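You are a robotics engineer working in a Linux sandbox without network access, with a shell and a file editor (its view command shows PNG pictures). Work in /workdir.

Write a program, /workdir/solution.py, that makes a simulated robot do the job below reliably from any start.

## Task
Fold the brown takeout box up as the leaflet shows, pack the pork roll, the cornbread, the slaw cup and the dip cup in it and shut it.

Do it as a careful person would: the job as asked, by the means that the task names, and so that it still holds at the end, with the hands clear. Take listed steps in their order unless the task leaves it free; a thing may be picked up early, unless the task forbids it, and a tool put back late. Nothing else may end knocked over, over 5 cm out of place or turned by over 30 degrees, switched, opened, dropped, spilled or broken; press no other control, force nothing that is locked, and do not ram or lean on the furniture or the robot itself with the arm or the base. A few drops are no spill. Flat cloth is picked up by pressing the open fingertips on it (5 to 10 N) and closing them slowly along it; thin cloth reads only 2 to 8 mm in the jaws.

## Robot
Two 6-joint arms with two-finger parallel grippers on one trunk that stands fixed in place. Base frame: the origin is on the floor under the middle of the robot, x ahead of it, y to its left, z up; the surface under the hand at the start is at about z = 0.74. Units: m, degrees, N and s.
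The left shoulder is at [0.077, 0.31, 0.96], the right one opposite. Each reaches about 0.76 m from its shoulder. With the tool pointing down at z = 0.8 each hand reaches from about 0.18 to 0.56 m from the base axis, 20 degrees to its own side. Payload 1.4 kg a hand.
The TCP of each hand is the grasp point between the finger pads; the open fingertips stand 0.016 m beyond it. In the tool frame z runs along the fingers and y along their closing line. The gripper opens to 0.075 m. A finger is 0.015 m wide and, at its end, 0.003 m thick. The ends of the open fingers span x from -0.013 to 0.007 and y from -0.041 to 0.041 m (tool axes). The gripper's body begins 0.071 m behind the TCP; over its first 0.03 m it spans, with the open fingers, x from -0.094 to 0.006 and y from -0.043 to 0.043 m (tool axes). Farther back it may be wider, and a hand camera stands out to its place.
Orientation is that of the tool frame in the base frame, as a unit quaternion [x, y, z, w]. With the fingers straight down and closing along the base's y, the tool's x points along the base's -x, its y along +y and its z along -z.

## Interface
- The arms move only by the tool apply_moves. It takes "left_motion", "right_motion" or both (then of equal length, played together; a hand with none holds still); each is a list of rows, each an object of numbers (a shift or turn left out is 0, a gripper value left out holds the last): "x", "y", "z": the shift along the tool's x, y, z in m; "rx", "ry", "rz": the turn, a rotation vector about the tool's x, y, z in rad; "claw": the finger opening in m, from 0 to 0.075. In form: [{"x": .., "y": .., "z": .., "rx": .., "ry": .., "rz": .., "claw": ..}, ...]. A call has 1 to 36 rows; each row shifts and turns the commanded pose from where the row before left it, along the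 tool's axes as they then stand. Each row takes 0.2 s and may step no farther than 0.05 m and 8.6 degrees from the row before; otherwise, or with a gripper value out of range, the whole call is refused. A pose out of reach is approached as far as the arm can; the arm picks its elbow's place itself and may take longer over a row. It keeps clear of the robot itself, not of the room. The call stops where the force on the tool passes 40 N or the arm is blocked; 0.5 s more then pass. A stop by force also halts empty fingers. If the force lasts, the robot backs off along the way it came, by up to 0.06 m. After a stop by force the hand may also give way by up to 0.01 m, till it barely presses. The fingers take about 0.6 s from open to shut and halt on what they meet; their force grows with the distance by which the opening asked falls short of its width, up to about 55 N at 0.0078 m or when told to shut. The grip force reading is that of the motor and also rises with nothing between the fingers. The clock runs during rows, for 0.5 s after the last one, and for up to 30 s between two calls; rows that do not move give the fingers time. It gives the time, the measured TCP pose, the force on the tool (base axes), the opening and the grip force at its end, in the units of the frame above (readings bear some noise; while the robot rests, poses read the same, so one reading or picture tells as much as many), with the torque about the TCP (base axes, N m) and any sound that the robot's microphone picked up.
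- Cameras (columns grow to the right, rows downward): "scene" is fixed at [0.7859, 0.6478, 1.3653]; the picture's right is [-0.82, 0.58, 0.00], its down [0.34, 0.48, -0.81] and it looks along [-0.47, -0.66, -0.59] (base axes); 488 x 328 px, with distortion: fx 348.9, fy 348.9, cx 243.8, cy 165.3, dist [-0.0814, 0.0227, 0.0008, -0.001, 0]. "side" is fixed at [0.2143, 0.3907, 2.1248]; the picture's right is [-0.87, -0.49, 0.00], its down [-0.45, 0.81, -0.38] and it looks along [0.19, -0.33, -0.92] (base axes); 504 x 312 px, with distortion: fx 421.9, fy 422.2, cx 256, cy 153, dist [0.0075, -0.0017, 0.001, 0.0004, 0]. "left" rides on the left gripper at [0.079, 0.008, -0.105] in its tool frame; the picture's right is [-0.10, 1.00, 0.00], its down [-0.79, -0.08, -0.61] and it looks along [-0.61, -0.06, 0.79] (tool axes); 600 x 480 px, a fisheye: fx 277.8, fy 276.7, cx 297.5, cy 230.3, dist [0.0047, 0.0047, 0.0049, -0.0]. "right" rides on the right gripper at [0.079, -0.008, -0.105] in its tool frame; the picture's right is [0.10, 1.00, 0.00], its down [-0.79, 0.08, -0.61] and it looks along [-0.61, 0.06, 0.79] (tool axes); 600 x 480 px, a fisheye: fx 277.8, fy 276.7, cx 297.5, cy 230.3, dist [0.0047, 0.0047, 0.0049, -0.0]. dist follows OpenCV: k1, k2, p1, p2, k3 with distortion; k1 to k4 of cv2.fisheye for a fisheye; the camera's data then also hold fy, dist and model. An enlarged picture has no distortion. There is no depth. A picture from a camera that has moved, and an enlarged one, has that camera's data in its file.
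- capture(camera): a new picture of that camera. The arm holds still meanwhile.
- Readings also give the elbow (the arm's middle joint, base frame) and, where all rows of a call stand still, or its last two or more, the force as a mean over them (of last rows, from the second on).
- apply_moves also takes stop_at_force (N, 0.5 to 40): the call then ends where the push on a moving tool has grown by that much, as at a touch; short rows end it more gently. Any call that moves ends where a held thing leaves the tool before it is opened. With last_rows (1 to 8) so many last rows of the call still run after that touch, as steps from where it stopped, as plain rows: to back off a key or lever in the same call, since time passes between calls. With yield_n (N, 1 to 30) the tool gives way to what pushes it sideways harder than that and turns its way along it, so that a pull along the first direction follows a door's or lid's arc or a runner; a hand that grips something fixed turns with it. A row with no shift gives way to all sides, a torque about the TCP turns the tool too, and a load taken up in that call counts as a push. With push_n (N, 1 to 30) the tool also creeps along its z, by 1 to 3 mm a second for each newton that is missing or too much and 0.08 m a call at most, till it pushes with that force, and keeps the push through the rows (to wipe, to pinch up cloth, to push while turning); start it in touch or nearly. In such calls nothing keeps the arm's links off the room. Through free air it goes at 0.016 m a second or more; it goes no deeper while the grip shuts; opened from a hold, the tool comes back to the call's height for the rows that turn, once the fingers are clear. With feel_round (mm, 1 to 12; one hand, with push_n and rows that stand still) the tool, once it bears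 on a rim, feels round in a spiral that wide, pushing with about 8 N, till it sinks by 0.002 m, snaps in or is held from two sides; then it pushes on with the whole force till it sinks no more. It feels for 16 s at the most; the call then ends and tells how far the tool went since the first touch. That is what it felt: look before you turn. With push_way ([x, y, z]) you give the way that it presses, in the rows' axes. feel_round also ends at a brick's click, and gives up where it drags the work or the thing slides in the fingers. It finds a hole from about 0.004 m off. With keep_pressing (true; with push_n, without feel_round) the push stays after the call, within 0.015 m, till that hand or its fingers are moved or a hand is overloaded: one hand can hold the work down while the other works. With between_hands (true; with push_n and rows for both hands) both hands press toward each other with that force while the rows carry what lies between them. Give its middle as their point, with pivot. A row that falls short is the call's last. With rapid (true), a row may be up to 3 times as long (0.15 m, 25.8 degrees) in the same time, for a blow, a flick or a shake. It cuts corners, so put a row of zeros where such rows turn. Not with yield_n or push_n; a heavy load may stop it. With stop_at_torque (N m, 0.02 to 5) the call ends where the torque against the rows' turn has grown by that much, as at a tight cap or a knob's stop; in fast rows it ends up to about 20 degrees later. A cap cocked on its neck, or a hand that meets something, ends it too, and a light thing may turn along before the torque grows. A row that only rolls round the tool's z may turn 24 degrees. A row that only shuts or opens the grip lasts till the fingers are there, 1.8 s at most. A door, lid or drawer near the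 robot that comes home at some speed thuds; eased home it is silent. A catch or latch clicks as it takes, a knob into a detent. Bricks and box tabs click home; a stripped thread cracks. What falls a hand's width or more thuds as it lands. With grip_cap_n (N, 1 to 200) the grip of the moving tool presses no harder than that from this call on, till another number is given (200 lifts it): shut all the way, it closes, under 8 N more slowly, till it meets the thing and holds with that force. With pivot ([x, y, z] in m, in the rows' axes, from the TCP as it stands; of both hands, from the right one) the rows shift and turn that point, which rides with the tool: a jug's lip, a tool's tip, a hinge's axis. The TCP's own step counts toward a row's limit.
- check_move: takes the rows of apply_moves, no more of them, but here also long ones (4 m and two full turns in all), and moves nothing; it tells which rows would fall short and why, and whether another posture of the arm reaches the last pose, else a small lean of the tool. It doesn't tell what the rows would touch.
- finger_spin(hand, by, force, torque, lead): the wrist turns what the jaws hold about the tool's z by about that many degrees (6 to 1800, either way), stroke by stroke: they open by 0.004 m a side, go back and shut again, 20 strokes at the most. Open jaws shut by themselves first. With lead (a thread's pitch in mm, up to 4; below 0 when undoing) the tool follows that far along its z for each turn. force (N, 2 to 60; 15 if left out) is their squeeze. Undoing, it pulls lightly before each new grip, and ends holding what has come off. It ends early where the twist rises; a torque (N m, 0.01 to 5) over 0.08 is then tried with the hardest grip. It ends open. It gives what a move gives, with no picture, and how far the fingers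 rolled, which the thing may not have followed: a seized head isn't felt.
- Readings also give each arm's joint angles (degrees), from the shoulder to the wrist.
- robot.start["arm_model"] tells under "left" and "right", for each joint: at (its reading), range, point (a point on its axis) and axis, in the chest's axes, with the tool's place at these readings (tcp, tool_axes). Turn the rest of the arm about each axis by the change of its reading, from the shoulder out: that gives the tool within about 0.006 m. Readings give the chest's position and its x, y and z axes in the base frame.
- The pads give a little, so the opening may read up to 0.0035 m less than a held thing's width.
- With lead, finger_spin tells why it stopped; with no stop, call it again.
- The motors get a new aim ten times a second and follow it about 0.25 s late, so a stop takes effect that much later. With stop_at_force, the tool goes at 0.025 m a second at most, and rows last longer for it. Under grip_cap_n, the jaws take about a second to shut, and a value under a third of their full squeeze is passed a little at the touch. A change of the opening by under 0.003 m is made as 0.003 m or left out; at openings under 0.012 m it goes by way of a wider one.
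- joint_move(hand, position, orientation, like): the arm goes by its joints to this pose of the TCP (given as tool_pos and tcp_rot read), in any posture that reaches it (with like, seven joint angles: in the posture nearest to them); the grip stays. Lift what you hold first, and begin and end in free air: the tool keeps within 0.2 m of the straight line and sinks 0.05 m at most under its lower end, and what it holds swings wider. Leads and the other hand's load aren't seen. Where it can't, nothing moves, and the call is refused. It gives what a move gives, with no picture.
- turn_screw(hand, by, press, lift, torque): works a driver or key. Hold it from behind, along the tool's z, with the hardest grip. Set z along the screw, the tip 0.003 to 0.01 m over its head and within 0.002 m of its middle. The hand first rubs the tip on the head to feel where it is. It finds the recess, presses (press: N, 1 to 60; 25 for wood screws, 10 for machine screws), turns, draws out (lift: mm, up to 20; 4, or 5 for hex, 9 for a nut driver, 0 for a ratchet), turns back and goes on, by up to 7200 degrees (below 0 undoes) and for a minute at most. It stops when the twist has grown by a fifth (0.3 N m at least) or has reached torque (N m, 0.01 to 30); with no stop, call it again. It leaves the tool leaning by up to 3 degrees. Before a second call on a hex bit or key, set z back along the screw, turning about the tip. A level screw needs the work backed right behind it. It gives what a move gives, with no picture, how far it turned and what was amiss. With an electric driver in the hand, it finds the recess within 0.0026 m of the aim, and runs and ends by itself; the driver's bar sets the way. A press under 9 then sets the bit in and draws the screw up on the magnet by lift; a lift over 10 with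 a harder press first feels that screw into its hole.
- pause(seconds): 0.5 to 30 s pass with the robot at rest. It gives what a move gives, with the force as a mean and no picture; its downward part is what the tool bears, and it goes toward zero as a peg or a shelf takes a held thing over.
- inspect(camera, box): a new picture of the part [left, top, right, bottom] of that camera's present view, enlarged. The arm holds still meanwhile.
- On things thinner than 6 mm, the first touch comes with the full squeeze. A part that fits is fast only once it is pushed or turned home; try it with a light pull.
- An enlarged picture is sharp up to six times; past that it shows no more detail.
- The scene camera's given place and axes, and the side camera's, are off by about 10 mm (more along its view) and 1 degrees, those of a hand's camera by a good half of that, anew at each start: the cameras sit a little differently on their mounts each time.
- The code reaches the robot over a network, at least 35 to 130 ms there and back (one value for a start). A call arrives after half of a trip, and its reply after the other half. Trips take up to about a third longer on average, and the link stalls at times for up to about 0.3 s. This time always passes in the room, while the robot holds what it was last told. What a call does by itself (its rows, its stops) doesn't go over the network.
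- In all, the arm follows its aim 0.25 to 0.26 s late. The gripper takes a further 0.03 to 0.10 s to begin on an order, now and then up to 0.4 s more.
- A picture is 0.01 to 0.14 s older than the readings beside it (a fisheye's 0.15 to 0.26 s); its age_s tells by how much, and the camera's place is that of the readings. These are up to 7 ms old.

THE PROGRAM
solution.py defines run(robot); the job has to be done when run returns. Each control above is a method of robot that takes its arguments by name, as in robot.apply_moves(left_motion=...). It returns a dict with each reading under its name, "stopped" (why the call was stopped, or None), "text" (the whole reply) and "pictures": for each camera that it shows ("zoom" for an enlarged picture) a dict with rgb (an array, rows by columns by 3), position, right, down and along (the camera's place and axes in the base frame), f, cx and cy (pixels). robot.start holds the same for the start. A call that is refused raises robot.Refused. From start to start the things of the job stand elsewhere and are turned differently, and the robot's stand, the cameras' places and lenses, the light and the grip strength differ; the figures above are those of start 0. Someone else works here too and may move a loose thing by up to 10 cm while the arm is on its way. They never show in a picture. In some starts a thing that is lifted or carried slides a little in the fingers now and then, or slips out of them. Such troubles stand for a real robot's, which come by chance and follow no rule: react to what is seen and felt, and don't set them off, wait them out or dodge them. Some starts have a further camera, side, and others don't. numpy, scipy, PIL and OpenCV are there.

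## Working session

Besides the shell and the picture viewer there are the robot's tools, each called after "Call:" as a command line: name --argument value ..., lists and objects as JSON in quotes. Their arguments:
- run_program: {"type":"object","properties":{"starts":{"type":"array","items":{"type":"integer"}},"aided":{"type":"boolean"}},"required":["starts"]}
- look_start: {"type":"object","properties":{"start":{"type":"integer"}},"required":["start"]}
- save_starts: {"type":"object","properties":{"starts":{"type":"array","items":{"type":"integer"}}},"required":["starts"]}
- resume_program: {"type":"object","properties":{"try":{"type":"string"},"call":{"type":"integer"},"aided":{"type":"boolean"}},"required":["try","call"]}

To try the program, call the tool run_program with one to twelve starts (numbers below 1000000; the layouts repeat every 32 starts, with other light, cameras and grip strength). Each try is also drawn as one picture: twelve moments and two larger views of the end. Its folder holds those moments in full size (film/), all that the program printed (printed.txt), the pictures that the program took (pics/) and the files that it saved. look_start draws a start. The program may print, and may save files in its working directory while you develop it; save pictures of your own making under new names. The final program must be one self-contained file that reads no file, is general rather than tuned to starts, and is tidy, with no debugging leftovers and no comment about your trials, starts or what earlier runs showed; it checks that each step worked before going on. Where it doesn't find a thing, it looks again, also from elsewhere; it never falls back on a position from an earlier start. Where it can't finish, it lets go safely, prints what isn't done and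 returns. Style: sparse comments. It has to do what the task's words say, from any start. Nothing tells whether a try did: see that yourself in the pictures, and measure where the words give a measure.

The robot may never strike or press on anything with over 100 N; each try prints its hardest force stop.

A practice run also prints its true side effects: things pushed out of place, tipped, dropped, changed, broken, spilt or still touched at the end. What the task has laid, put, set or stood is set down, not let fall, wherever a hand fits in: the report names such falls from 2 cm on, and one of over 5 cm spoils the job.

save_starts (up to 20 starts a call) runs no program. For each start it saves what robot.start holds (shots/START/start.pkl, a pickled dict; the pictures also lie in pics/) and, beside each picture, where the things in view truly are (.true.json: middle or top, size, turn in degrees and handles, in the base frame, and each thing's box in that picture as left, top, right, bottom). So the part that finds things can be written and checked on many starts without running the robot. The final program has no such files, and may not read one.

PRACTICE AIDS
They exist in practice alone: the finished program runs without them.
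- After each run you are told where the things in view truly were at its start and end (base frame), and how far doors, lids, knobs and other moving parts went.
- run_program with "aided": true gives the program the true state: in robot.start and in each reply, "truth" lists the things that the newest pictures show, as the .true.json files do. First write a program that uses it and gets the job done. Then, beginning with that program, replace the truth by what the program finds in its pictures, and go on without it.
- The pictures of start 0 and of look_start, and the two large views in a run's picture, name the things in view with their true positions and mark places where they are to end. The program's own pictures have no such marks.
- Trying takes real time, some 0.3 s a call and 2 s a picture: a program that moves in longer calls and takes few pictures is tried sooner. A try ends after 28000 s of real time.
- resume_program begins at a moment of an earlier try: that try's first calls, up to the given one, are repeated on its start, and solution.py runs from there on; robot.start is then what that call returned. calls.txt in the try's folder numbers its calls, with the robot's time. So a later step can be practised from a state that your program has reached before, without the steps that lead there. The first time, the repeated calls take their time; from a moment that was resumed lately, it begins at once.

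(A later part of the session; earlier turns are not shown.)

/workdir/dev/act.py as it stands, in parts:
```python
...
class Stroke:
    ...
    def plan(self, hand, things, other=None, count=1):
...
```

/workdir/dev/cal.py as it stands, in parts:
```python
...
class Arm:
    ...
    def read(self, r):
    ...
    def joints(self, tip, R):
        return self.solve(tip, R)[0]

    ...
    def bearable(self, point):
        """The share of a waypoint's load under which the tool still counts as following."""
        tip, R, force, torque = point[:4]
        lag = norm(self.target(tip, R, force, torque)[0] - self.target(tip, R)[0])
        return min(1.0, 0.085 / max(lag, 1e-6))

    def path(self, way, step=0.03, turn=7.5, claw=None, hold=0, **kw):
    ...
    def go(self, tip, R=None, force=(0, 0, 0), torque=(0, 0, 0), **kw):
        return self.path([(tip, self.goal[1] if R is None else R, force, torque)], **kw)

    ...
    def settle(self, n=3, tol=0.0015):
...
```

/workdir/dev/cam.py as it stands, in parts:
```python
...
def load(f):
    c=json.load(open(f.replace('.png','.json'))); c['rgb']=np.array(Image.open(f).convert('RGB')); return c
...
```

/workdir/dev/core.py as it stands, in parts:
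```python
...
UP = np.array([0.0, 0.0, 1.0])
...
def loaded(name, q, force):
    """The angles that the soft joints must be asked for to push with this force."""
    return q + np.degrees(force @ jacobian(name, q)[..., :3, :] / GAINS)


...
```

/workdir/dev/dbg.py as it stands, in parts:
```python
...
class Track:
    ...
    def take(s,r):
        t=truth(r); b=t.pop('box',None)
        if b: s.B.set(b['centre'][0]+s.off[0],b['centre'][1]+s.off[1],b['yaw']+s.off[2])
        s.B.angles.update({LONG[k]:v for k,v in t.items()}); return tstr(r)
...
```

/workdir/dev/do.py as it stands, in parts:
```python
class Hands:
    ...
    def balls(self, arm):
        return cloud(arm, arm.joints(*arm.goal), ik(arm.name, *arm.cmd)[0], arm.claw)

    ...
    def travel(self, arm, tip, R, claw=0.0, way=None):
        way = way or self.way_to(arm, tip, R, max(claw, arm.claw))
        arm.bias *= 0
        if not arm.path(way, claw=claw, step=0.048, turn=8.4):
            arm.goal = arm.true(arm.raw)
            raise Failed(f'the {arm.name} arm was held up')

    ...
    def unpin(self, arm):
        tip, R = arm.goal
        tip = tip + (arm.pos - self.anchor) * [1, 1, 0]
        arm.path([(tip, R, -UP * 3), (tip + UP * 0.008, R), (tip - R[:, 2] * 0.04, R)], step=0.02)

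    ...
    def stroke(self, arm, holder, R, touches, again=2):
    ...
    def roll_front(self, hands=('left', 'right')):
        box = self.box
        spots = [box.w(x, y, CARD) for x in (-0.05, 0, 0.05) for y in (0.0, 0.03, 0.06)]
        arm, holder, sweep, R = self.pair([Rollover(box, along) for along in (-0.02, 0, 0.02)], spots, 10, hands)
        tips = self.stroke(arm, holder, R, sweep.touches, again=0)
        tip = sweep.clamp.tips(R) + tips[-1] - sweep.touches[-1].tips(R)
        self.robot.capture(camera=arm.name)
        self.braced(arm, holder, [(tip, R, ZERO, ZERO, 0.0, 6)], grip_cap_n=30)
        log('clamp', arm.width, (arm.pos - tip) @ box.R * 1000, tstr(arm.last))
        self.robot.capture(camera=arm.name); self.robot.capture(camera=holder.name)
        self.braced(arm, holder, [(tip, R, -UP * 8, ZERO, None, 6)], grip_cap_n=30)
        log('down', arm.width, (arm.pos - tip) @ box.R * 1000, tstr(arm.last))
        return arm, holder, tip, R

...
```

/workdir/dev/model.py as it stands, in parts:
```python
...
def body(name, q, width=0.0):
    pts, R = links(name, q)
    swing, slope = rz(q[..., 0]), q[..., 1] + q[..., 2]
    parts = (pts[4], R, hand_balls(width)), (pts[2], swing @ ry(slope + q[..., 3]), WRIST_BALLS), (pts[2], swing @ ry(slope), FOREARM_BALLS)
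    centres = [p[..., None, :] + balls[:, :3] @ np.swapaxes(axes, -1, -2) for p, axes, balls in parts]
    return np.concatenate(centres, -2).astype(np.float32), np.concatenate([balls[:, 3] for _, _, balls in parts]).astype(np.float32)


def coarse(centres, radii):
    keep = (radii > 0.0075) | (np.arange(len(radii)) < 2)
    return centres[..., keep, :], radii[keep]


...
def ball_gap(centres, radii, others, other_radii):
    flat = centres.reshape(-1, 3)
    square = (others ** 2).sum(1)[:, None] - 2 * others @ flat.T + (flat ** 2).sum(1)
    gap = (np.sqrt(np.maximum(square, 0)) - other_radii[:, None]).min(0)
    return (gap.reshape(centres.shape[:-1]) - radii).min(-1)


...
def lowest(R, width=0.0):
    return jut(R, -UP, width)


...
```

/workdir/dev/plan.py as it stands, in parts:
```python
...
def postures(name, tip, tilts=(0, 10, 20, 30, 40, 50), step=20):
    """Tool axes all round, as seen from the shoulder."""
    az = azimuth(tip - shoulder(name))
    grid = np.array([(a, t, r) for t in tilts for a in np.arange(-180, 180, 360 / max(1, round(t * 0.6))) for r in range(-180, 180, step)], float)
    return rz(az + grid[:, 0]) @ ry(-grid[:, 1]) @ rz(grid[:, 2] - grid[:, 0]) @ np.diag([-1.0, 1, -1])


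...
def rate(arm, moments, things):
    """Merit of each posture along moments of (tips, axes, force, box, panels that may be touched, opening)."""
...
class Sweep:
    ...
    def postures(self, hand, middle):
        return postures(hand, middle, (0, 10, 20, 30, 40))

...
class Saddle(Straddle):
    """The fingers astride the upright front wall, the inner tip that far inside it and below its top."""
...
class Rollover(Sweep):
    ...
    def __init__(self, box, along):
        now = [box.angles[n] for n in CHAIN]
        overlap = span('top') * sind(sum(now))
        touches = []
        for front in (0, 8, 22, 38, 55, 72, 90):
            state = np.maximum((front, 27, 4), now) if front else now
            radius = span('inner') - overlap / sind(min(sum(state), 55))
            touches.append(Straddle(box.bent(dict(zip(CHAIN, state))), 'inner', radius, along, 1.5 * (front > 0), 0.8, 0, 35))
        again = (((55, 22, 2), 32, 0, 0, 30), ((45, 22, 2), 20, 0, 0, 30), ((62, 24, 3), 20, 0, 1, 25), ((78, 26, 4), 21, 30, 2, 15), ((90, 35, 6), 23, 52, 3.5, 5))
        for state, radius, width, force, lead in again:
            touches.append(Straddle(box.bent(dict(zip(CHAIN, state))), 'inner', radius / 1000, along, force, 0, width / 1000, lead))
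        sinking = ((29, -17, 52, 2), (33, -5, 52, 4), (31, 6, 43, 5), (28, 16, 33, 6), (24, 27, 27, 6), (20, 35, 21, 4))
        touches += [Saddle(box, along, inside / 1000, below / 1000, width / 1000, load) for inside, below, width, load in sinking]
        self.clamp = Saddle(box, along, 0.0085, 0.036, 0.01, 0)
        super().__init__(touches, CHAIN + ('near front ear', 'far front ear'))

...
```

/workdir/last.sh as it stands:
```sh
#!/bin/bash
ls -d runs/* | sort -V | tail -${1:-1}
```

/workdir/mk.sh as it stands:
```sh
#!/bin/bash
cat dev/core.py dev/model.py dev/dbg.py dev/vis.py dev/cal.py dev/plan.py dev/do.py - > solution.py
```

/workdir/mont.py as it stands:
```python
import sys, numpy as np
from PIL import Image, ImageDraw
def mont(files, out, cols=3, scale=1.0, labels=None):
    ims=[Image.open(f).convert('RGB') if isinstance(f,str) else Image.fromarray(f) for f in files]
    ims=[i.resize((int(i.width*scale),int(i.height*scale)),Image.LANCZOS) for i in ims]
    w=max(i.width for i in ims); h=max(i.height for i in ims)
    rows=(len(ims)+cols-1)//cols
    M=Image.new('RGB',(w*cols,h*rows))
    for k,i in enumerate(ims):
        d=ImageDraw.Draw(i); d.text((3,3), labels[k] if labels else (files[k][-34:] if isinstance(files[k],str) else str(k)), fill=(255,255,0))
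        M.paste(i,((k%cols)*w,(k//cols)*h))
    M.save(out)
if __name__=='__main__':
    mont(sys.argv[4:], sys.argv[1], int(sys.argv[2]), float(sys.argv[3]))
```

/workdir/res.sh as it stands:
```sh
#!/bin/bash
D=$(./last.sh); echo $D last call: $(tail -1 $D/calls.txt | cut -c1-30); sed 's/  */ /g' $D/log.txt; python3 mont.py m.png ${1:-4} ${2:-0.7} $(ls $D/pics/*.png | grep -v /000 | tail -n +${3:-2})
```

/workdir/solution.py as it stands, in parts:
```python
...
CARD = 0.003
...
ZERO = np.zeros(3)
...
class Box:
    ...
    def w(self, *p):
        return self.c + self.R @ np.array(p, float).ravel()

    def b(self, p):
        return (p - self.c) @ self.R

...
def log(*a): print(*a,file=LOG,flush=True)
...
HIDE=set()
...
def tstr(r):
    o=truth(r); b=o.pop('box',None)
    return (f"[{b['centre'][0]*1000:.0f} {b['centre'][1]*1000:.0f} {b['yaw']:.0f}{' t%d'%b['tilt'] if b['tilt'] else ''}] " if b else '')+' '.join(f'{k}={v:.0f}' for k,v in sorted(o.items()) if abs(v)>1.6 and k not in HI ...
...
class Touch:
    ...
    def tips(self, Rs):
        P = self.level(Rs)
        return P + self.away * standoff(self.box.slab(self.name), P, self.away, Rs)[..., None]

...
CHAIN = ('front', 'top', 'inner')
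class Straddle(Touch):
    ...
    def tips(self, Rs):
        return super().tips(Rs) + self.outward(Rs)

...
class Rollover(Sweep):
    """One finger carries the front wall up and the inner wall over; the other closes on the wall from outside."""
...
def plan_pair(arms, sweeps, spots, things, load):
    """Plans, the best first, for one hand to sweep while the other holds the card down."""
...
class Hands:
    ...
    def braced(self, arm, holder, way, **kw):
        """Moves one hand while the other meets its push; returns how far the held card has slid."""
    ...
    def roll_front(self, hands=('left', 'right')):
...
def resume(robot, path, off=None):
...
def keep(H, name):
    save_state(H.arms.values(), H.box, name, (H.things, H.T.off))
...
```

```bash
cd /workdir; ./mk.sh <<'E'
def run(robot):
    H,L,R,B=resume(robot,'/workdir/runs/068_start17/s5.pkl'); HIDE.update(('lbe','rbe','rs','rfe'))
    try:
        arm,holder,tip,Rr=H.roll_front()
        keep(H,'s6')
        H.braced(arm,holder,[(tip,Rr,ZERO,ZERO,None,2),(tip,Rr,ZERO,ZERO,0.04,5)])
        log('open',tstr(arm.last))
        robot.capture(camera=arm.name); robot.capture(camera=holder.name)
    except (Failed,AssertionError) as e:
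        log('FAIL',e)
    robot.capture(camera='scene')
E
cat > t.py <<'E'
from solution import *
class Rb:
    start=pickle.load(open('shots/17/start.pkl','rb'))
rb=Rb(); rb.start['truth']=[]
H,L,R,B=resume(rb,'/workdir/runs/068_start17/s5.pkl')
np.set_printoptions(precision=2)
def show(ps):
    for p in ps[:1]: print(p[1].name,'%.2f'%p[0],p[2].touches[0].lead,p[3][:,2]@B.R,p[3][:,0]@B.R,B.b(p[5]),np.array(p[-3:]))
    p=ps[0]
    for t in p[2].touches: print([round(t.box.angles[n]) for n in CHAIN],B.b(t.tips(t.turn@p[3]))*1000,(t.turn@p[3])[:,2]@B.R,t.force@B.R)
show(plan_pair([L,R],[Rollover(B,a) for a in (-.02,0,.02)],[B.w(x,y,CARD) for x in (-0.05,0,0.05) for y in (0,.03,.06)],H.things,10))
E
python3 t.py
```

```text
left 0.85 35 [-0.64  0.   -0.77] [ 0.76 -0.14 -0.64] [0.   0.06 0.  ] [0.06 0.89 0.96]
[0, 22, -1] [   0.   -194.14    6.1 ] [-0.64  0.44 -0.63] [-0.    0.74 -0.29]
[8, 27, 4] [  -0.  -183.9   23.6] [-0.64  0.44 -0.63] [0.   1.57 0.66]
[22, 27, 4] [   0.   -170.83   45.9 ] [-0.64  0.44 -0.63] [0.   1.68 0.26]
[38, 27, 4] [   0.   -149.64   63.62] [-0.64  0.44 -0.63] [ 0.    1.69 -0.21]
[55, 27, 4] [   0.   -129.19   76.59] [-0.64  0.44 -0.63] [ 0.    1.55 -0.69]
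[72, 27, 4] [   0.   -106.34   84.17] [-0.64  0.44 -0.63] [-0.    1.28 -1.12]
[90, 27, 4] [ -0.   -80.39  84.91] [-0.64  0.44 -0.63] [ 0.    0.87 -1.46]
[55, 22, 2] [  -0.   -133.53   82.94] [-0.64  0.38 -0.66] [0. 0. 0.]
[45, 22, 2] [  -0.   -147.39   63.89] [-0.64  0.38 -0.66] [0. 0. 0.]
[62, 24, 3] [  -0.   -121.42   75.07] [-0.64  0.32 -0.69] [0.   1.   0.02]
[78, 26, 4] [  -1.6  -113.54   78.8 ] [-0.64  0.2  -0.74] [-0.    1.9  -0.62]
[90, 35, 6] [  -2.77 -102.32   80.91] [-0.64  0.07 -0.76] [ 0.    2.64 -2.3 ]
[90, 80, -17] [ -2.77 -88.25  77.92] [-0.64  0.   -0.77] [ 0.  0. -2.]
[90, 80, 10] [ -2.77 -84.25  65.92] [-0.64  0.   -0.77] [ 0.  0. -4.]
[90, 80, 33] [ -2.29 -81.79  54.52] [-0.64  0.   -0.77] [ 0.  0. -5.]
[90, 80, 52] [ -1.76 -79.84  44.07] [-0.64  0.   -0.77] [ 0.  0. -6.]
[90, 80, 69] [ -1.44 -80.87  32.81] [-0.64  0.   -0.77] [ 0.  0. -6.]
[90, 80, 79] [ -1.12 -81.9   24.54] [-0.64  0.   -0.77] [ 0.  0. -4.]
```

Call:
resume_program --try "068_start17" --call 345 --aided true

```text
start 17: the program ran to its end; ended at 682 s after 36 calls; force stops 0; side effects: takeout is still touched; takeout front is still touched; takeout inner is still touched; picture: runs/069_start17/film.png
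truly, at the start (base frame, m): brown takeout box middle [0.412, -0.213, 0.741], turned 175.0 degrees; pork roll middle [0.495, 0.037, 0.759], turned -2.0 degrees; brown takeout box inside top [0.412, -0.215, 0.743], turned 175.0 degrees; cornbread middle [0.349, 0.072, 0.757], turned 54.0 degrees; slaw cup middle [0.577, 0.185, 0.76], turned -172.0 degrees; dip cup middle [0.459, 0.211, 0.756], turned 15.0 degrees; brown takeout box right side middle [0.285, -0.203, 0.741], turned to 0.0 degrees (shut 90.0, open 0.0); brown takeout box right front ear middle [0.294, -0.086, 0.741], turned to -0.0 degrees (shut 90.0, open 0.0); brown takeout box front wall middle [0.422, -0.095, 0.741], turned to -0.0 degrees (shut 90.0, open 0.0); brown takeout box wall top middle [0.424, -0.066, 0.741], turned to -0.0 degrees (shut 90.0, open 0.0); brown takeout box right back ear middle [0.275, -0.32, 0.741], turned to 0.0 degrees (shut 90.0, open 0.0); brown takeout box inner wall middle [0.426, -0.036, 0.741], turned to -0.0 degrees (shut 90.0, open 0.0); brown takeout box back wall middle [0.403, -0.331, 0.741], turned to -0.0 degrees (shut 90.0, open 0.0); brown takeout box left side middle [0.54, -0.223, 0.741], turned to 0.0 degrees (shut 90.0, open 0.0); brown takeout box left front ear middle [0.549, -0.106, 0.741], turned to -0.0 degrees (shut 90.0, open 0.0); brown takeout box right lid wing middle [0.276, -0.438, 0.741], turned to 0.0 degrees (shut 90.0, open 0.0)
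truly, at the end (base frame, m): brown takeout box middle [0.404, -0.243, 0.741], turned 176.0 degrees; pork roll middle [0.495, 0.037, 0.759], turned -2.0 degrees; brown takeout box inside top [0.403, -0.244, 0.743], turned 176.0 degrees; cornbread middle [0.349, 0.072, 0.757], turned 54.0 degrees; slaw cup middle [0.577, 0.185, 0.76], turned -172.0 degrees; dip cup middle [0.459, 0.211, 0.756], turned 15.0 degrees; brown takeout box wall top middle [0.41, -0.151, 0.795], turned to 84.4 degrees (shut 90.0, open 0.0); brown takeout box inner wall middle [0.408, -0.176, 0.781], turned to 44.1 degrees (shut 90.0, open 0.0); brown takeout box front wall middle [0.41, -0.149, 0.768], turned to 86.1 degrees (shut 90.0, open 0.0); brown takeout box back wall middle [0.395, -0.36, 0.741], turned to 0.1 degrees (shut 90.0, open 0.0); brown takeout box right front ear middle [0.338, -0.149, 0.768], turned to 89.4 degrees (shut 90.0, open 0.0); brown takeout box right back ear middle [0.325, -0.328, 0.768], turned to 84.9 degrees (shut 90.0, open 0.0); brown takeout box left back ear middle [0.469, -0.339, 0.768], turned to 84.4 degrees (shut 90.0, open 0.0); brown takeout box left front ear middle [0.482, -0.16, 0.768], turned to 89.4 degrees (shut 90.0, open 0.0); brown takeout box right side middle [0.302, -0.235, 0.768], turned to 90.0 degrees (shut 90.0, open 0.0); brown takeout box left side middle [0.505, -0.25, 0.768], turned to 90.0 degrees (shut 90.0, open 0.0)
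truly, parts that move: brown takeout box right side turns from 90 (shut) to 0 (open) degrees: 0 at the start, 0 to 90 on the way, 90 at the end; brown takeout box right front ear turns from 90 (shut) to 0 (open) degrees: -0 at the start, -0 to 90.1 on the way, 89.4 at the end; brown takeout box front wall turns from 90 (shut) to 0 (open) degrees: -0 at the start, -0.2 to 90.5 on the way, 86.1 at the end; brown takeout box wall top turns from 90 (shut) to 0 (open) degrees: -0 at the start, -0.1 to 98.3 on the way, 84.4 at the end; brown takeout box right back ear turns from 90 (shut) to 0 (open) degrees: 0 at the start, 0 to 85.2 on the way, 84.9 at the end; brown takeout box inner wall turns from 90 (shut) to 0 (open) degrees: -0 at the start, -1.4 to 60.6 on the way, 44.1 at the end; brown takeout box back wall turns from 90 (shut) to 0 (open) degrees: -0 at the start, -0.1 to 0.1 on the way, 0.1 at the end; brown takeout box left side turns from 90 (shut) to 0 (open) degrees: 0 at the start, 0 to 90 on the way, 90 at the end
```

```bash
cd /workdir; ./res.sh 4 0.6 | cut -c1-220
```

```text
runs/069_start17 last call: 381 682.4 s capture
plan 0.85 left inner [57. 89. 96.] z [-0.6 0. -0.8] x [ 0.8 -0.1 -0.6] pin [ 0. 60.] [ 0. -0.3 -0.9] t 2
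 inner -0 22 -1 err [-4.3 -0.6 0.2] push [ 3. -1.7 3.2] pin [-0. -0.7] [403 -242 176] lfe=84 ls=89 top=22
 inner 8 27 4 err [-4.1 -2.1 -1.4] push [ 4. -1.6 5.3] pin [ 0. -1.1] [403 -242 176] fw=2 iw=4 lfe=84 ls=89 top=33
 inner 22 27 4 err [-3.6 -0.1 0.2] push [ 5.5 -3.1 6.3] pin [ 0. -1.2] [403 -242 176] fw=13 iw=6 lfe=84 ls=89 top=39
 inner 38 27 4 err [-2.1 -9.4 -7.1] push [ 6. -2.3 6.5] pin [ 0.1 -1.1] [403 -242 176] fw=17 iw=8 lfe=84 ls=89 top=45
 inner 55 27 4 err [-1.4 -7. -4.6] push [ 4.4 -0. 3.9] pin [ 0.1 -1. ] [403 -242 176] fw=32 iw=10 lfe=84 ls=89 top=53
 inner 72 27 4 err [1.2 3.1 3.4] push [ 0.8 2.1 -0.9] pin [ 0.1 -1. ] [403 -242 176] fw=61 iw=8 lfe=86 ls=87 top=46
 inner 90 27 4 err [1.6 3.2 2.4] push [ 0.7 1.2 -1.2] pin [ 0.1 -0.5] [403 -242 176] fw=80 iw=8 lfe=89 ls=87 top=44
 inner 55 22 2 err [ 1.8 3.3 -2.5] push [ 5.3 -4.8 6.4] pin [0.2 0.3] [403 -242 176] fw=54 iw=3 lfe=86 ls=87 top=30
 inner 45 22 2 err [1.3 2.1 2.6] push [ 0.9 -0.8 0.8] pin [0.2 0.3] [403 -242 176] fw=45 iw=2 lfe=84 ls=87 top=28
 inner 62 24 3 err [0.9 2. 3.3] push [0.5 0.5 0.3] pin [ 0.2 -0.4] [403 -242 176] fw=62 iw=2 lfe=86 ls=87 top=28
 inner 78 26 4 err [0.9 3.6 1.2] push [0.7 0.8 0.2] pin [ 0.1 -1.2] [403 -242 176] fw=78 iw=2 lfe=88 ls=87 top=31
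 inner 90 35 6 err [ 1.4 3.5 -1.4] push [ 0.7 1. -1. ] pin [ 0.1 -1.3] [403 -242 176] fw=90 iw=4 lfe=91 ls=87 top=38
 inner 90 80 -17 err [ 0.8 -10.8 3.8] push [-0.6 0.4 -2.8] pin [0.1 0.4] [403 -242 176] fw=90 iw=5 lfe=91 ls=87 top=41
 inner 90 80 10 err [ 1.2 -5.3 -0.5] push [-0.9 0.8 -4.8] pin [0.1 0.8] [403 -242 176] fw=90 iw=11 lfe=92 ls=88 top=73
 inner 90 80 33 err [ 0.9 -2.7 0.9] push [-1. 0.9 -6.2] pin [0.1 0.7] [403 -242 176] fw=90 iw=11 lfe=91 ls=90 top=92
 inner 90 80 52 err [-0. 3.7 4.6] push [-1.7 1.1 -8.1] pin [0.1 0.7] [403 -242 176] fw=90 iw=14 lfe=90 ls=90 top=98
 inner 90 80 69 err [-3.7 1.2 9.3] push [-1.9 1.4 -9.4] pin [-0. 0.7] [403 -242 176] fw=90 iw=31 lfe=90 ls=90 top=98
 inner 90 80 79 err [-5.2 -1.2 15.1] push [ -3.5 3.1 -11.5] pin [-0. 0.9] [403 -242 176] fw=90 iw=51 lfe=90 ls=90 top=98
clamp 0.0171 [-9. 2.2 18.9] [403 -242 176] fw=90 iw=60 lfe=90 ls=90 top=97
down 0.0165 [-7. 2.9 16.6] [403 -243 176] fw=90 iw=61 lfe=90 ls=90 top=97
open [404 -243 176] fw=86 iw=44 lfe=89 ls=90 top=84
```

```bash
cd /workdir; python3 - <<'E'
s=open('dev/plan.py').read()
s=s.replace("sinking = ((29, -17, 52, 2), (33, -5, 52, 4), (31, 6, 43, 5), (28, 16, 33, 6), (24, 27, 27, 6), (20, 35, 21, 4))","sinking = ((27, -19, 52, 3), (32, -5, 46, 6), (32, 8, 38, 9), (30, 22, 35, 9), (29, 35, 34, 8))")
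s=s.replace("self.clamp = Saddle(box, along, 0.0085, 0.036, 0.01, 0)","self.clamp = Saddle(box, along, 0.0085, 0.035, 0.01, 0)")
open('dev/plan.py','w').write(s)
s=open('dev/do.py').read()
s=s.replace("tips = self.stroke(arm, holder, R, sweep.touches, again=0)","tips = self.stroke(arm, holder, R, sweep.touches)")
s=s.replace("""        self.braced(arm, holder, [(tip, R, ZERO, ZERO, 0.0, 6)], grip_cap_n=30)
        log('clamp', arm.width, (arm.pos - tip) @ box.R * 1000, tstr(arm.last))
""","""        for width in (0.027, 0.021, 0.015, 0.009, 0.0):
            self.braced(arm, holder, [(tip - box.R[:, 1] * 0.0 , R, -UP * 2, ZERO, width, 3)], grip_cap_n=40)
            log('clamp', arm.width, arm.last[arm.name + '_finger_force'], (arm.pos - tip) @ box.R * 1000, tstr(arm.last))
""")
open('dev/do.py','w').write(s)
E
./mk.sh <<'E'
def run(robot):
    H,L,R,B=resume(robot,'/workdir/runs/068_start17/s5.pkl'); HIDE.update(('lbe','rbe','rs','rfe'))
    try:
        arm,holder,tip,Rr=H.roll_front()
        keep(H,'s6')
        H.braced(arm,holder,[(tip,Rr,ZERO,ZERO,None,2),(tip,Rr,ZERO,ZERO,0.04,5)])
        log('open',tstr(arm.last))
        robot.capture(camera=arm.name); robot.capture(camera=holder.name)
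    except (Failed,AssertionError) as e:
        log('FAIL',e)
    robot.capture(camera='scene')
E
```

```text
(no output)
```

Call:
resume_program --try "068_start17" --call 345 --aided true

```text
start 17: the program ran to its end; ended at 687 s after 37 calls; force stops 0; side effects: takeout is still touched; picture: runs/070_start17/film.png
truly, at the start (base frame, m): brown takeout box middle [0.412, -0.213, 0.741], turned 175.0 degrees; pork roll middle [0.495, 0.037, 0.759], turned -2.0 degrees; brown takeout box inside top [0.412, -0.215, 0.743], turned 175.0 degrees; cornbread middle [0.349, 0.072, 0.757], turned 54.0 degrees; slaw cup middle [0.577, 0.185, 0.76], turned -172.0 degrees; dip cup middle [0.459, 0.211, 0.756], turned 15.0 degrees; brown takeout box right side middle [0.285, -0.203, 0.741], turned to 0.0 degrees (shut 90.0, open 0.0); brown takeout box right front ear middle [0.294, -0.086, 0.741], turned to -0.0 degrees (shut 90.0, open 0.0); brown takeout box front wall middle [0.422, -0.095, 0.741], turned to -0.0 degrees (shut 90.0, open 0.0); brown takeout box wall top middle [0.424, -0.066, 0.741], turned to -0.0 degrees (shut 90.0, open 0.0); brown takeout box right back ear middle [0.275, -0.32, 0.741], turned to 0.0 degrees (shut 90.0, open 0.0); brown takeout box inner wall middle [0.426, -0.036, 0.741], turned to -0.0 degrees (shut 90.0, open 0.0); brown takeout box back wall middle [0.403, -0.331, 0.741], turned to -0.0 degrees (shut 90.0, open 0.0); brown takeout box left side middle [0.54, -0.223, 0.741], turned to 0.0 degrees (shut 90.0, open 0.0); brown takeout box left front ear middle [0.549, -0.106, 0.741], turned to -0.0 degrees (shut 90.0, open 0.0); brown takeout box right lid wing middle [0.276, -0.438,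 0.741], turned to 0.0 degrees (shut 90.0, open 0.0)
truly, at the end (base frame, m): brown takeout box middle [0.405, -0.244, 0.741], turned 175.0 degrees; pork roll middle [0.495, 0.037, 0.759], turned -2.0 degrees; brown takeout box inside top [0.404, -0.245, 0.743], turned 175.0 degrees; cornbread middle [0.349, 0.072, 0.757], turned 54.0 degrees; slaw cup middle [0.577, 0.185, 0.76], turned -172.0 degrees; dip cup middle [0.459, 0.211, 0.756], turned 15.0 degrees; brown takeout box front wall middle [0.413, -0.152, 0.768], turned to 89.6 degrees (shut 90.0, open 0.0); brown takeout box inner wall middle [0.412, -0.161, 0.771], turned to 105.6 degrees (shut 90.0, open 0.0); brown takeout box wall top middle [0.412, -0.155, 0.796], turned to 69.8 degrees (shut 90.0, open 0.0); brown takeout box back wall middle [0.394, -0.361, 0.741], turned to 0.1 degrees (shut 90.0, open 0.0); brown takeout box right front ear middle [0.341, -0.149, 0.768], turned to 89.6 degrees (shut 90.0, open 0.0); brown takeout box right back ear middle [0.325, -0.328, 0.768], turned to 84.9 degrees (shut 90.0, open 0.0); brown takeout box left back ear middle [0.469, -0.341, 0.768], turned to 84.4 degrees (shut 90.0, open 0.0); brown takeout box left front ear middle [0.484, -0.162, 0.768], turned to 89.6 degrees (shut 90.0, open 0.0); brown takeout box right side middle [0.304, -0.235, 0.768], turned to 90.0 degrees (shut 90.0, open 0.0); brown takeout box left side middle [0.506, -0.252, 0.768], turned to 90.0 degrees (shut 90.0, open 0.0)
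truly, parts that move: brown takeout box right side turns from 90 (shut) to 0 (open) degrees: 0 at the start, 0 to 90 on the way, 90 at the end; brown takeout box right front ear turns from 90 (shut) to 0 (open) degrees: -0 at the start, -0 to 91.4 on the way, 89.6 at the end; brown takeout box front wall turns from 90 (shut) to 0 (open) degrees: -0 at the start, -0 to 90.5 on the way, 89.6 at the end; brown takeout box wall top turns from 90 (shut) to 0 (open) degrees: -0 at the start, -0 to 98.5 on the way, 69.8 at the end; brown takeout box right back ear turns from 90 (shut) to 0 (open) degrees: 0 at the start, 0 to 84.9 on the way, 84.9 at the end; brown takeout box inner wall turns from 90 (shut) to 0 (open) degrees: -0 at the start, -0.7 to 110.5 on the way, 105.6 at the end; brown takeout box back wall turns from 90 (shut) to 0 (open) degrees: -0 at the start, -0 to 0.1 on the way, 0.1 at the end; brown takeout box left side turns from 90 (shut) to 0 (open) degrees: 0 at the start, 0 to 90 on the way, 90 at the end
```

```bash
cd /workdir; ./res.sh 4 0.6 | cut -c1-220
```

```text
runs/070_start17 last call: 382 687.0 s capture
plan 0.85 left inner [58. 89. 96.] z [-0.6 0. -0.8] x [ 0.8 -0.1 -0.6] pin [ 0. 60.] [ 0. -0.3 -0.9] t 2
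 inner -0 22 -1 err [-2.1 -1.7 -0.8] push [ 1.7 -0.5 1.9] pin [ 0. -0.5] [403 -242 176] lfe=84 ls=89 top=22
 inner 8 27 4 err [-1.6 -3.1 -2.8] push [ 3.7 -1.6 5.3] pin [-0.2 -0.8] [403 -242 176] iw=4 lfe=84 ls=89 top=32
 inner 22 27 4 err [-1.1 -1.6 -1. ] push [ 4.3 -2.3 5.4] pin [-0.2 -0.8] [403 -242 176] fw=12 iw=6 lfe=84 ls=89 top=38
 inner 38 27 4 err [ -0.6 -10.1 -8.2] push [ 5. -1.6 5.9] pin [-0.2 -0.9] [403 -242 176] fw=17 iw=8 lfe=84 ls=89 top=46
 inner 55 27 4 err [ -0.3 -10.7 -6.7] push [2.7 1.3 3.1] pin [-0.2 -0.8] [403 -242 176] fw=30 iw=10 lfe=84 ls=89 top=52
 inner 72 27 4 err [0.2 2.2 3.2] push [ 0.3 2.2 -0.9] pin [-0.2 -0.6] [403 -242 176] fw=63 iw=7 lfe=87 ls=87 top=43
 inner 90 27 4 err [0.2 0.9 2.5] push [ 0.1 1.8 -1.5] pin [-0.3 -0.5] [403 -242 176] fw=80 iw=7 lfe=89 ls=87 top=42
 inner 55 22 2 err [ 1.7 1.1 -0.4] push [ 3.6 -3.1 4.8] pin [-0. 0.1] [403 -242 176] fw=54 iw=3 lfe=86 ls=87 top=29
 inner 45 22 2 err [1.2 3.1 6.3] push [-1. 0.8 -1.4] pin [-0. 0.1] [403 -242 176] fw=46 iw=2 lfe=84 ls=87 top=28
 inner 62 24 3 err [-0.5 1.3 3.8] push [-0.4 1.2 -0.7] pin [-0.1 -0.5] [403 -242 176] fw=62 iw=2 lfe=86 ls=87 top=28
 inner 78 26 4 err [-0.3 2.7 2.3] push [ 0.2 1.2 -0.7] pin [-0.1 -0.7] [403 -242 176] fw=78 iw=2 lfe=88 ls=87 top=31
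 inner 90 35 6 err [ 0.7 3.4 -0.4] push [ 0.5 1.3 -1.7] pin [-0. -1.] [403 -242 176] fw=90 iw=5 lfe=91 ls=87 top=38
 inner 90 80 -22 err [ 0.2 -7.9 1.9] push [-0.5 -0. -3.6] pin [0.1 0.1] [403 -242 176] fw=90 iw=6 lfe=91 ls=87 top=41
 inner 90 80 10 err [ 0.6 -7.3 -3.2] push [-0.5 0.6 -6.2] pin [-0. 0.1] [403 -242 176] fw=90 iw=11 lfe=91 ls=88 top=77
 inner 90 80 36 err [ 1.1 -6.6 0.1] push [-1. 1. -9.8] pin [-0. 0.1] [403 -242 176] fw=90 iw=12 lfe=90 ls=90 top=98
 inner 90 80 57 err [-0.7 2.9 1.3] push [-1.1 0.9 -9.9] pin [-0. 0.1] [403 -242 176] fw=90 iw=30 lfe=90 ls=90 top=98
 inner 90 80 69 err [ 0.5 0.6 -2.8] push [-0.4 0.1 -8.1] pin [-0. 0.1] [403 -242 176] fw=90 iw=53 lfe=90 ls=90 top=98
NOTE stopped in row 3 (left hand): the held thing left the tool; the commanded pose is now the measured one
clamp 0.0258 4.4 [-5.6 7.3 -1.5] [404 -243 176] fw=90 iw=61 lfe=90 ls=90 top=97
clamp 0.0224 12.6 [-5.8 6.5 -1.2] [404 -243 175] fw=90 iw=73 lfe=90 ls=90 top=88
clamp 0.0168 19.8 [-5.7 5.1 -0.9] [404 -243 175] fw=90 iw=93 lfe=91 ls=90 top=75
clamp 0.0104 15.5 [-5.9 3. -0.4] [404 -244 175] fw=90 iw=109 lfe=91 ls=90 top=69
clamp 0.0092 33.5 [-5.5 2.9 -0.7] [405 -244 175] fw=90 iw=110 lfe=90 ls=90 top=70
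down 0.0092 [-3.5 3.5 -2.7] [405 -244 175] fw=90 iw=110 lfe=90 ls=90 top=70
open [405 -244 175] fw=90 iw=106 lfe=90 ls=90 top=70
```

```bash
cd /workdir; ./res.sh 3 0.9 1 >/dev/null; cat runs/070_start17/printed.txt | tail; ls runs/070_start17/pics | tail -8; tail -12 runs/070_start17/calls.txt
```

```text
432_right.json
432_right.png
435_left.json
435_left.png
436_right.json
436_right.png
437_scene.json
437_scene.png
371 675.9 s apply_moves
372 677.3 s apply_moves
373 679.3 s apply_moves
374 681.0 s apply_moves
375 682.4 s apply_moves
376 682.4 s capture
377 682.5 s capture
378 684.3 s apply_moves
379 686.7 s apply_moves
380 686.8 s capture
381 686.9 s capture
382 687.0 s capture
```

View /workdir/m.png

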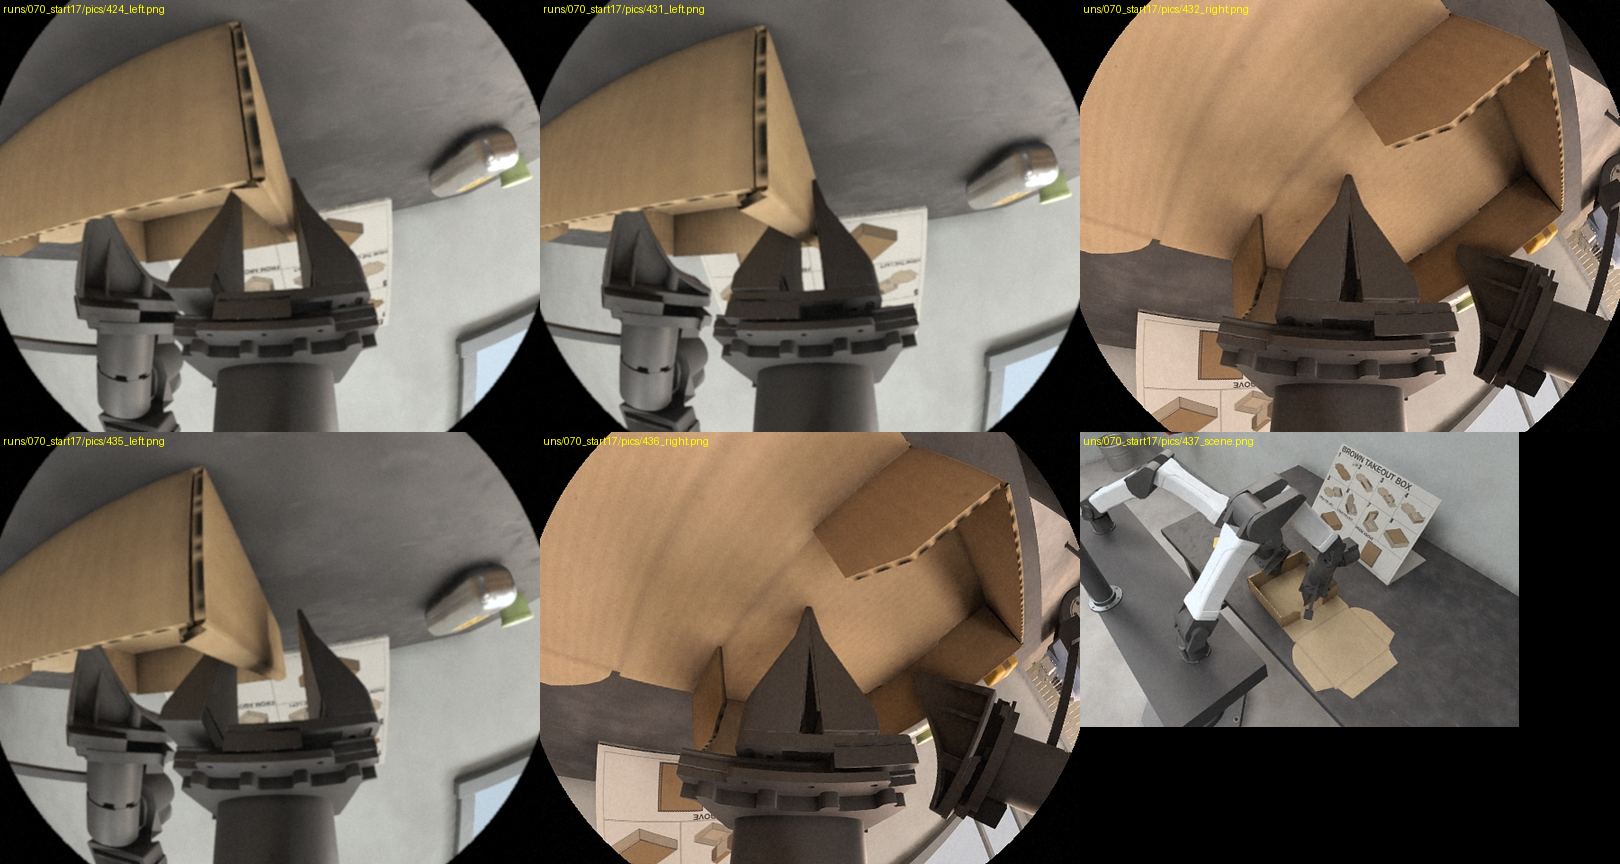

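```bash
cd /workdir; ./mk.sh <<'E'
def run(robot):
    H,L,R,B=resume(robot,'/workdir/runs/070_start17/s6.pkl'); HIDE.update(('lbe','rbe','rs','rfe'))
    arm,holder=L,R; H.anchor,H.counter=holder.pos,np.zeros(3)
    try:
        tip,Rr=arm.goal
        H.braced(arm,holder,[(tip,Rr,ZERO,ZERO,None,2),(tip,Rr,ZERO,ZERO,0.03,4),(tip+UP*0.05,Rr)])
        H.T.take(arm.last); log('open',tstr(arm.last))
        P=B.w(0,-0.0915+0.0045,0.057)+UP*lowest(Rr)
        arm.go(P+UP*0.008,claw=0); arm.settle()
        for f in (3,8,13,18,24,30):
            arm.path([(P,Rr,-UP*f,ZERO,None,3)])
            log(f,(arm.pos-P)@B.R*1000,arm.force,tstr(arm.last))
        arm.go(P+UP*0.03); log('up',tstr(arm.last))
        keep(H,'s7')
        log(tstr(robot.pause(seconds=3)))
        robot.capture(camera=arm.name); robot.capture(camera=holder.name)
    except (Failed,AssertionError) as e:
        log('FAIL',e)
    robot.capture(camera='scene')
E
```

```text
(no output)
```

Call:
resume_program --try "070_start17" --call 378 --aided true

```text
start 17: the program ran to its end; ended at 705 s after 16 calls; force stops 0; side effects: none; picture: runs/071_start17/film.png
truly, at the start (base frame, m): brown takeout box middle [0.412, -0.213, 0.741], turned 175.0 degrees; pork roll middle [0.495, 0.037, 0.759], turned -2.0 degrees; brown takeout box inside top [0.412, -0.215, 0.743], turned 175.0 degrees; cornbread middle [0.349, 0.072, 0.757], turned 54.0 degrees; slaw cup middle [0.577, 0.185, 0.76], turned -172.0 degrees; dip cup middle [0.459, 0.211, 0.756], turned 15.0 degrees; brown takeout box right side middle [0.285, -0.203, 0.741], turned to 0.0 degrees (shut 90.0, open 0.0); brown takeout box right front ear middle [0.294, -0.086, 0.741], turned to -0.0 degrees (shut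 90.0, open 0.0); brown takeout box front wall middle [0.422, -0.095, 0.741], turned to -0.0 degrees (shut 90.0, open 0.0); brown takeout box wall top middle [0.424, -0.066, 0.741], turned to -0.0 degrees (shut 90.0, open 0.0); brown takeout box right back ear middle [0.275, -0.32, 0.741], turned to 0.0 degrees (shut 90.0, open 0.0); brown takeout box inner wall middle [0.426, -0.036, 0.741], turned to -0.0 degrees (shut 90.0, open 0.0); brown takeout box back wall middle [0.403, -0.331, 0.741], turned to -0.0 degrees (shut 90.0, open 0.0); brown takeout box left side middle [0.54, -0.223, 0.741], turned to 0.0 degrees (shut 90.0, open 0.0); brown takeout box left front ear middle [0.549, -0.106, 0.741], turned to -0.0 degrees (shut 90.0, open 0.0); brown takeout box right lid wing middle [0.276, -0.438, 0.741], turned to 0.0 degrees (shut 90.0, open 0.0)
truly, at the end (base frame, m): brown takeout box middle [0.404, -0.244, 0.742], turned 175.0 degrees; pork roll middle [0.495, 0.037, 0.759], turned -2.0 degrees; brown takeout box inside top [0.404, -0.246, 0.743], turned 175.0 degrees; cornbread middle [0.349, 0.072, 0.757], turned 54.0 degrees; slaw cup middle [0.577, 0.185, 0.76], turned -172.0 degrees; dip cup middle [0.459, 0.211, 0.756], turned 15.0 degrees; brown takeout box inner wall middle [0.413, -0.146, 0.794], turned to 62.8 degrees (shut 90.0, open 0.0); brown takeout box back wall middle [0.394, -0.362, 0.742], turned to -0.0 degrees (shut 90.0, open 0.0); brown takeout box wall top middle [0.416, -0.119, 0.785], turned to 55.8 degrees (shut 90.0, open 0.0); brown takeout box right back ear middle [0.325, -0.328, 0.768], turned to 84.9 degrees (shut 90.0, open 0.0); brown takeout box front wall middle [0.414, -0.135, 0.762], turned to 49.5 degrees (shut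 90.0, open 0.0); brown takeout box left back ear middle [0.468, -0.341, 0.768], turned to 84.4 degrees (shut 90.0, open 0.0); brown takeout box right front ear middle [0.341, -0.148, 0.768], turned to 87.6 degrees (shut 90.0, open 0.0); brown takeout box left front ear middle [0.484, -0.161, 0.768], turned to 87.6 degrees (shut 90.0, open 0.0); brown takeout box right side middle [0.304, -0.235, 0.768], turned to 90.5 degrees (shut 90.0, open 0.0); brown takeout box left side middle [0.505, -0.253, 0.768], turned to 90.5 degrees (shut 90.0, open 0.0)
truly, parts that move: brown takeout box right side turns from 90 (shut) to 0 (open) degrees: 0 at the start, 0 to 90.5 on the way, 90.5 at the end; brown takeout box right front ear turns from 90 (shut) to 0 (open) degrees: -0 at the start, -0 to 91.4 on the way, 87.6 at the end; brown takeout box front wall turns from 90 (shut) to 0 (open) degrees: -0 at the start, -0 to 90.5 on the way, 49.5 at the end; brown takeout box wall top turns from 90 (shut) to 0 (open) degrees: -0 at the start, -0 to 98.5 on the way, 55.8 at the end; brown takeout box right back ear turns from 90 (shut) to 0 (open) degrees: 0 at the start, 0 to 84.9 on the way, 84.9 at the end; brown takeout box inner wall turns from 90 (shut) to 0 (open) degrees: -0 at the start, -0.7 to 110.5 on the way, 62.8 at the end; brown takeout box back wall turns from 90 (shut) to 0 (open) degrees: -0 at the start, -0.1 to 0.1 on the way, -0 at the end; brown takeout box left side turns from 90 (shut) to 0 (open) degrees: 0 at the start, 0 to 90.5 on the way, 90.5 at the end
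```

```bash
cd /workdir; ./res.sh 3 0.9 1 | cut -c1-220
```

```text
runs/071_start17 last call: 394 705.0 s capture
open [405 -243 175] fw=64 iw=62 lfe=88 ls=90 top=56
3 [ 4.7 -1.5 -1.4] [ 1.1 -4.8 5.5] [405 -243 175] fw=50 iw=64 lfe=88 ls=90 top=57
8 [ 5.2 -2.1 -4.2] [-1.8 3.9 10.5] [405 -243 175] fw=50 iw=64 lfe=88 ls=90 top=57
13 [ 7.1 -1.8 -5.4] [ 1.4 -2.7 12.3] [405 -243 175] fw=50 iw=64 lfe=88 ls=90 top=57
18 [ 9.2 -1.9 -7.1] [ 0.6 1.1 18. ] [405 -243 175] fw=50 iw=64 lfe=88 ls=90 top=57
NOTE left stopped in row 3 (left hand): the arm was blocked (hand on something outside); the commanded pose is now the measured one
24 [ 2.1 -2.6 -1. ] [ 0.7 -0.9 3.3] [405 -244 175] fw=50 iw=64 lfe=88 ls=90 top=57
NOTE left stopped in row 7 (left hand): the arm was blocked (hand on something outside); the commanded pose is now the measured one
30 [ 1.6 0.3 -0.8] [-0.8 2.7 1.3] [406 -244 175] fw=50 iw=64 lfe=88 ls=90 top=57
up [404 -244 175] fw=50 iw=63 lfe=88 ls=90 top=56
[404 -244 175] fw=50 iw=63 lfe=88 ls=90 top=56
```

```bash
cd /workdir; ./mk.sh <<'E'
def run(robot):
    H,L,R,B=resume(robot,'/workdir/runs/070_start17/s6.pkl'); HIDE.update(('lbe','rbe','rs','rfe'))
    arm,holder=L,R; H.anchor,H.counter=holder.pos,np.zeros(3)
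    try:
        tip,Rr=arm.goal
        H.T.take(arm.last)
        tip=arm.pos
        for f,cap in ((14,40),(18,15),(18,15),(18,8)):
            arm.path([(tip,Rr,-UP*f,ZERO,0.0,8)],grip_cap_n=cap)
            log(f,cap,(arm.pos-tip)@B.R*1000,arm.force,arm.width,arm.last['left_finger_force'],tstr(arm.last))
        arm.path([(tip,Rr,-UP*3,ZERO,0.0,3)],grip_cap_n=15); log(tstr(arm.last))
        H.unpin(holder)
        best=-9,
        mine=H.balls(arm)
        for x in (-0.05,-0.07,-0.085):
            P=B.w(x,-0.0915+0.005,0.057)
            Rs=postures('right',P); tips=P+UP*lowest(Rs)[:,None]
            s=rate(holder,[(tips+UP*0.02,Rs,ZERO,B,CHAIN+('far','far front ear'),0),(tips,Rs,-UP*15,B,CHAIN+('far','far front ear'),0)],H.things)
            q=holder.joints(tips,Rs); asked=loaded('right',q,-UP*15)
            g=np.minimum(ball_gap(*coarse(*body('right',q)),*mine),ball_gap(*coarse(*body('right',asked)),*mine))
            s=np.minimum(s,g/0.04)-0.2*(1+Rs[:,2,2]); i=np.argmax(s)
            if s[i]>best[0]: best=s[i],tips[i],Rs[i],g[i]
        _,P,Q,g=best; log('best',best[0],B.b(P),Q[:,2]@B.R,Q[:,0]@B.R,g)
        H.travel(holder,P+UP*0.03,Q); holder.go(P+UP*0.008); holder.settle()
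        for f in (3,7,11,15,19):
            holder.path([(P,Q,-UP*f*holder.bearable((P,Q,-UP*f,ZERO)),ZERO,None,4)])
            log(f,(holder.pos-P)@B.R*1000,holder.force,tstr(holder.last))
        robot.capture(camera='right')
        holder.go(P+UP*0.03); log('up',tstr(holder.last))
        arm.path([(tip,Rr,ZERO,ZERO,0.045,5),(tip+UP*0.06,Rr)],grip_cap_n=200); log('open',tstr(arm.last))
        log(tstr(robot.pause(seconds=3)))
        keep(H,'s7')
        robot.capture(camera=arm.name); robot.capture(camera=holder.name)
    except (Failed,AssertionError) as e:
        log('FAIL',e)
    robot.capture(camera='scene')
E
```

```text
(no output)
```

Call:
resume_program --try "070_start17" --call 378 --aided true

```text
start 17: the program ran to its end; ended at 717 s after 23 calls; force stops 0; side effects: none; picture: runs/072_start17/film.png
truly, at the start (base frame, m): brown takeout box middle [0.412, -0.213, 0.741], turned 175.0 degrees; pork roll middle [0.495, 0.037, 0.759], turned -2.0 degrees; brown takeout box inside top [0.412, -0.215, 0.743], turned 175.0 degrees; cornbread middle [0.349, 0.072, 0.757], turned 54.0 degrees; slaw cup middle [0.577, 0.185, 0.76], turned -172.0 degrees; dip cup middle [0.459, 0.211, 0.756], turned 15.0 degrees; brown takeout box right side middle [0.285, -0.203, 0.741], turned to 0.0 degrees (shut 90.0, open 0.0); brown takeout box right front ear middle [0.294, -0.086, 0.741], turned to -0.0 degrees (shut 90.0, open 0.0); brown takeout box front wall middle [0.422, -0.095, 0.741], turned to -0.0 degrees (shut 90.0, open 0.0); brown takeout box wall top middle [0.424, -0.066, 0.741], turned to -0.0 degrees (shut 90.0, open 0.0); brown takeout box right back ear middle [0.275, -0.32, 0.741], turned to 0.0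 degrees (shut 90.0, open 0.0); brown takeout box inner wall middle [0.426, -0.036, 0.741], turned to -0.0 degrees (shut 90.0, open 0.0); brown takeout box back wall middle [0.403, -0.331, 0.741], turned to -0.0 degrees (shut 90.0, open 0.0); brown takeout box left side middle [0.54, -0.223, 0.741], turned to 0.0 degrees (shut 90.0, open 0.0); brown takeout box left front ear middle [0.549, -0.106, 0.741], turned to -0.0 degrees (shut 90.0, open 0.0); brown takeout box right lid wing middle [0.276, -0.438, 0.741], turned to 0.0 degrees (shut 90.0, open 0.0)
truly, at the end (base frame, m): brown takeout box middle [0.404, -0.245, 0.742], turned 174.0 degrees; pork roll middle [0.495, 0.037, 0.759], turned -2.0 degrees; brown takeout box inside top [0.404, -0.246, 0.743], turned 174.0 degrees; cornbread middle [0.349, 0.072, 0.757], turned 54.0 degrees; slaw cup middle [0.577, 0.185, 0.76], turned -172.0 degrees; dip cup middle [0.459, 0.211, 0.756], turned 15.0 degrees; brown takeout box wall top middle [0.414, -0.157, 0.795], turned to 81.0 degrees (shut 90.0, open 0.0); brown takeout box inner wall middle [0.413, -0.161, 0.769], turned to 98.1 degrees (shut 90.0, open 0.0); brown takeout box front wall middle [0.414, -0.153, 0.768], turned to 89.5 degrees (shut 90.0, open 0.0); brown takeout box left front ear middle [0.485, -0.165, 0.768], turned to 89.6 degrees (shut 90.0, open 0.0); brown takeout box right front ear middle [0.342, -0.149, 0.768], turned to 89.6 degrees (shut 90.0, open 0.0); brown takeout box left side middle [0.505, -0.256, 0.768], turned to 90.0 degrees (shut 90.0, open 0.0); brown takeout box right side middle [0.303, -0.234, 0.768], turned to 90.1 degrees (shut 90.0, open 0.0); brown takeout box left back ear middle [0.466, -0.343, 0.768], turned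 to 84.4 degrees (shut 90.0, open 0.0); brown takeout box right back ear middle [0.323, -0.327, 0.768], turned to 84.8 degrees (shut 90.0, open 0.0); brown takeout box back wall middle [0.391, -0.362, 0.742], turned to -0.0 degrees (shut 90.0, open 0.0)
truly, parts that move: brown takeout box right side turns from 90 (shut) to 0 (open) degrees: 0 at the start, 0 to 90.1 on the way, 90.1 at the end; brown takeout box right front ear turns from 90 (shut) to 0 (open) degrees: -0 at the start, -0 to 90 on the way, 89.6 at the end; brown takeout box front wall turns from 90 (shut) to 0 (open) degrees: -0 at the start, -0 to 90.5 on the way, 89.5 at the end; brown takeout box wall top turns from 90 (shut) to 0 (open) degrees: -0 at the start, -0 to 81.4 on the way, 81 at the end; brown takeout box right back ear turns from 90 (shut) to 0 (open) degrees: 0 at the start, 0 to 84.9 on the way, 84.8 at the end; brown takeout box inner wall turns from 90 (shut) to 0 (open) degrees: -0 at the start, -0 to 110.4 on the way, 98.1 at the end; brown takeout box back wall turns from 90 (shut) to 0 (open) degrees: -0 at the start, -0 to 0.1 on the way, -0 at the end; brown takeout box left side turns from 90 (shut) to 0 (open) degrees: 0 at the start, 0 to 90 on the way, 90 at the end
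```

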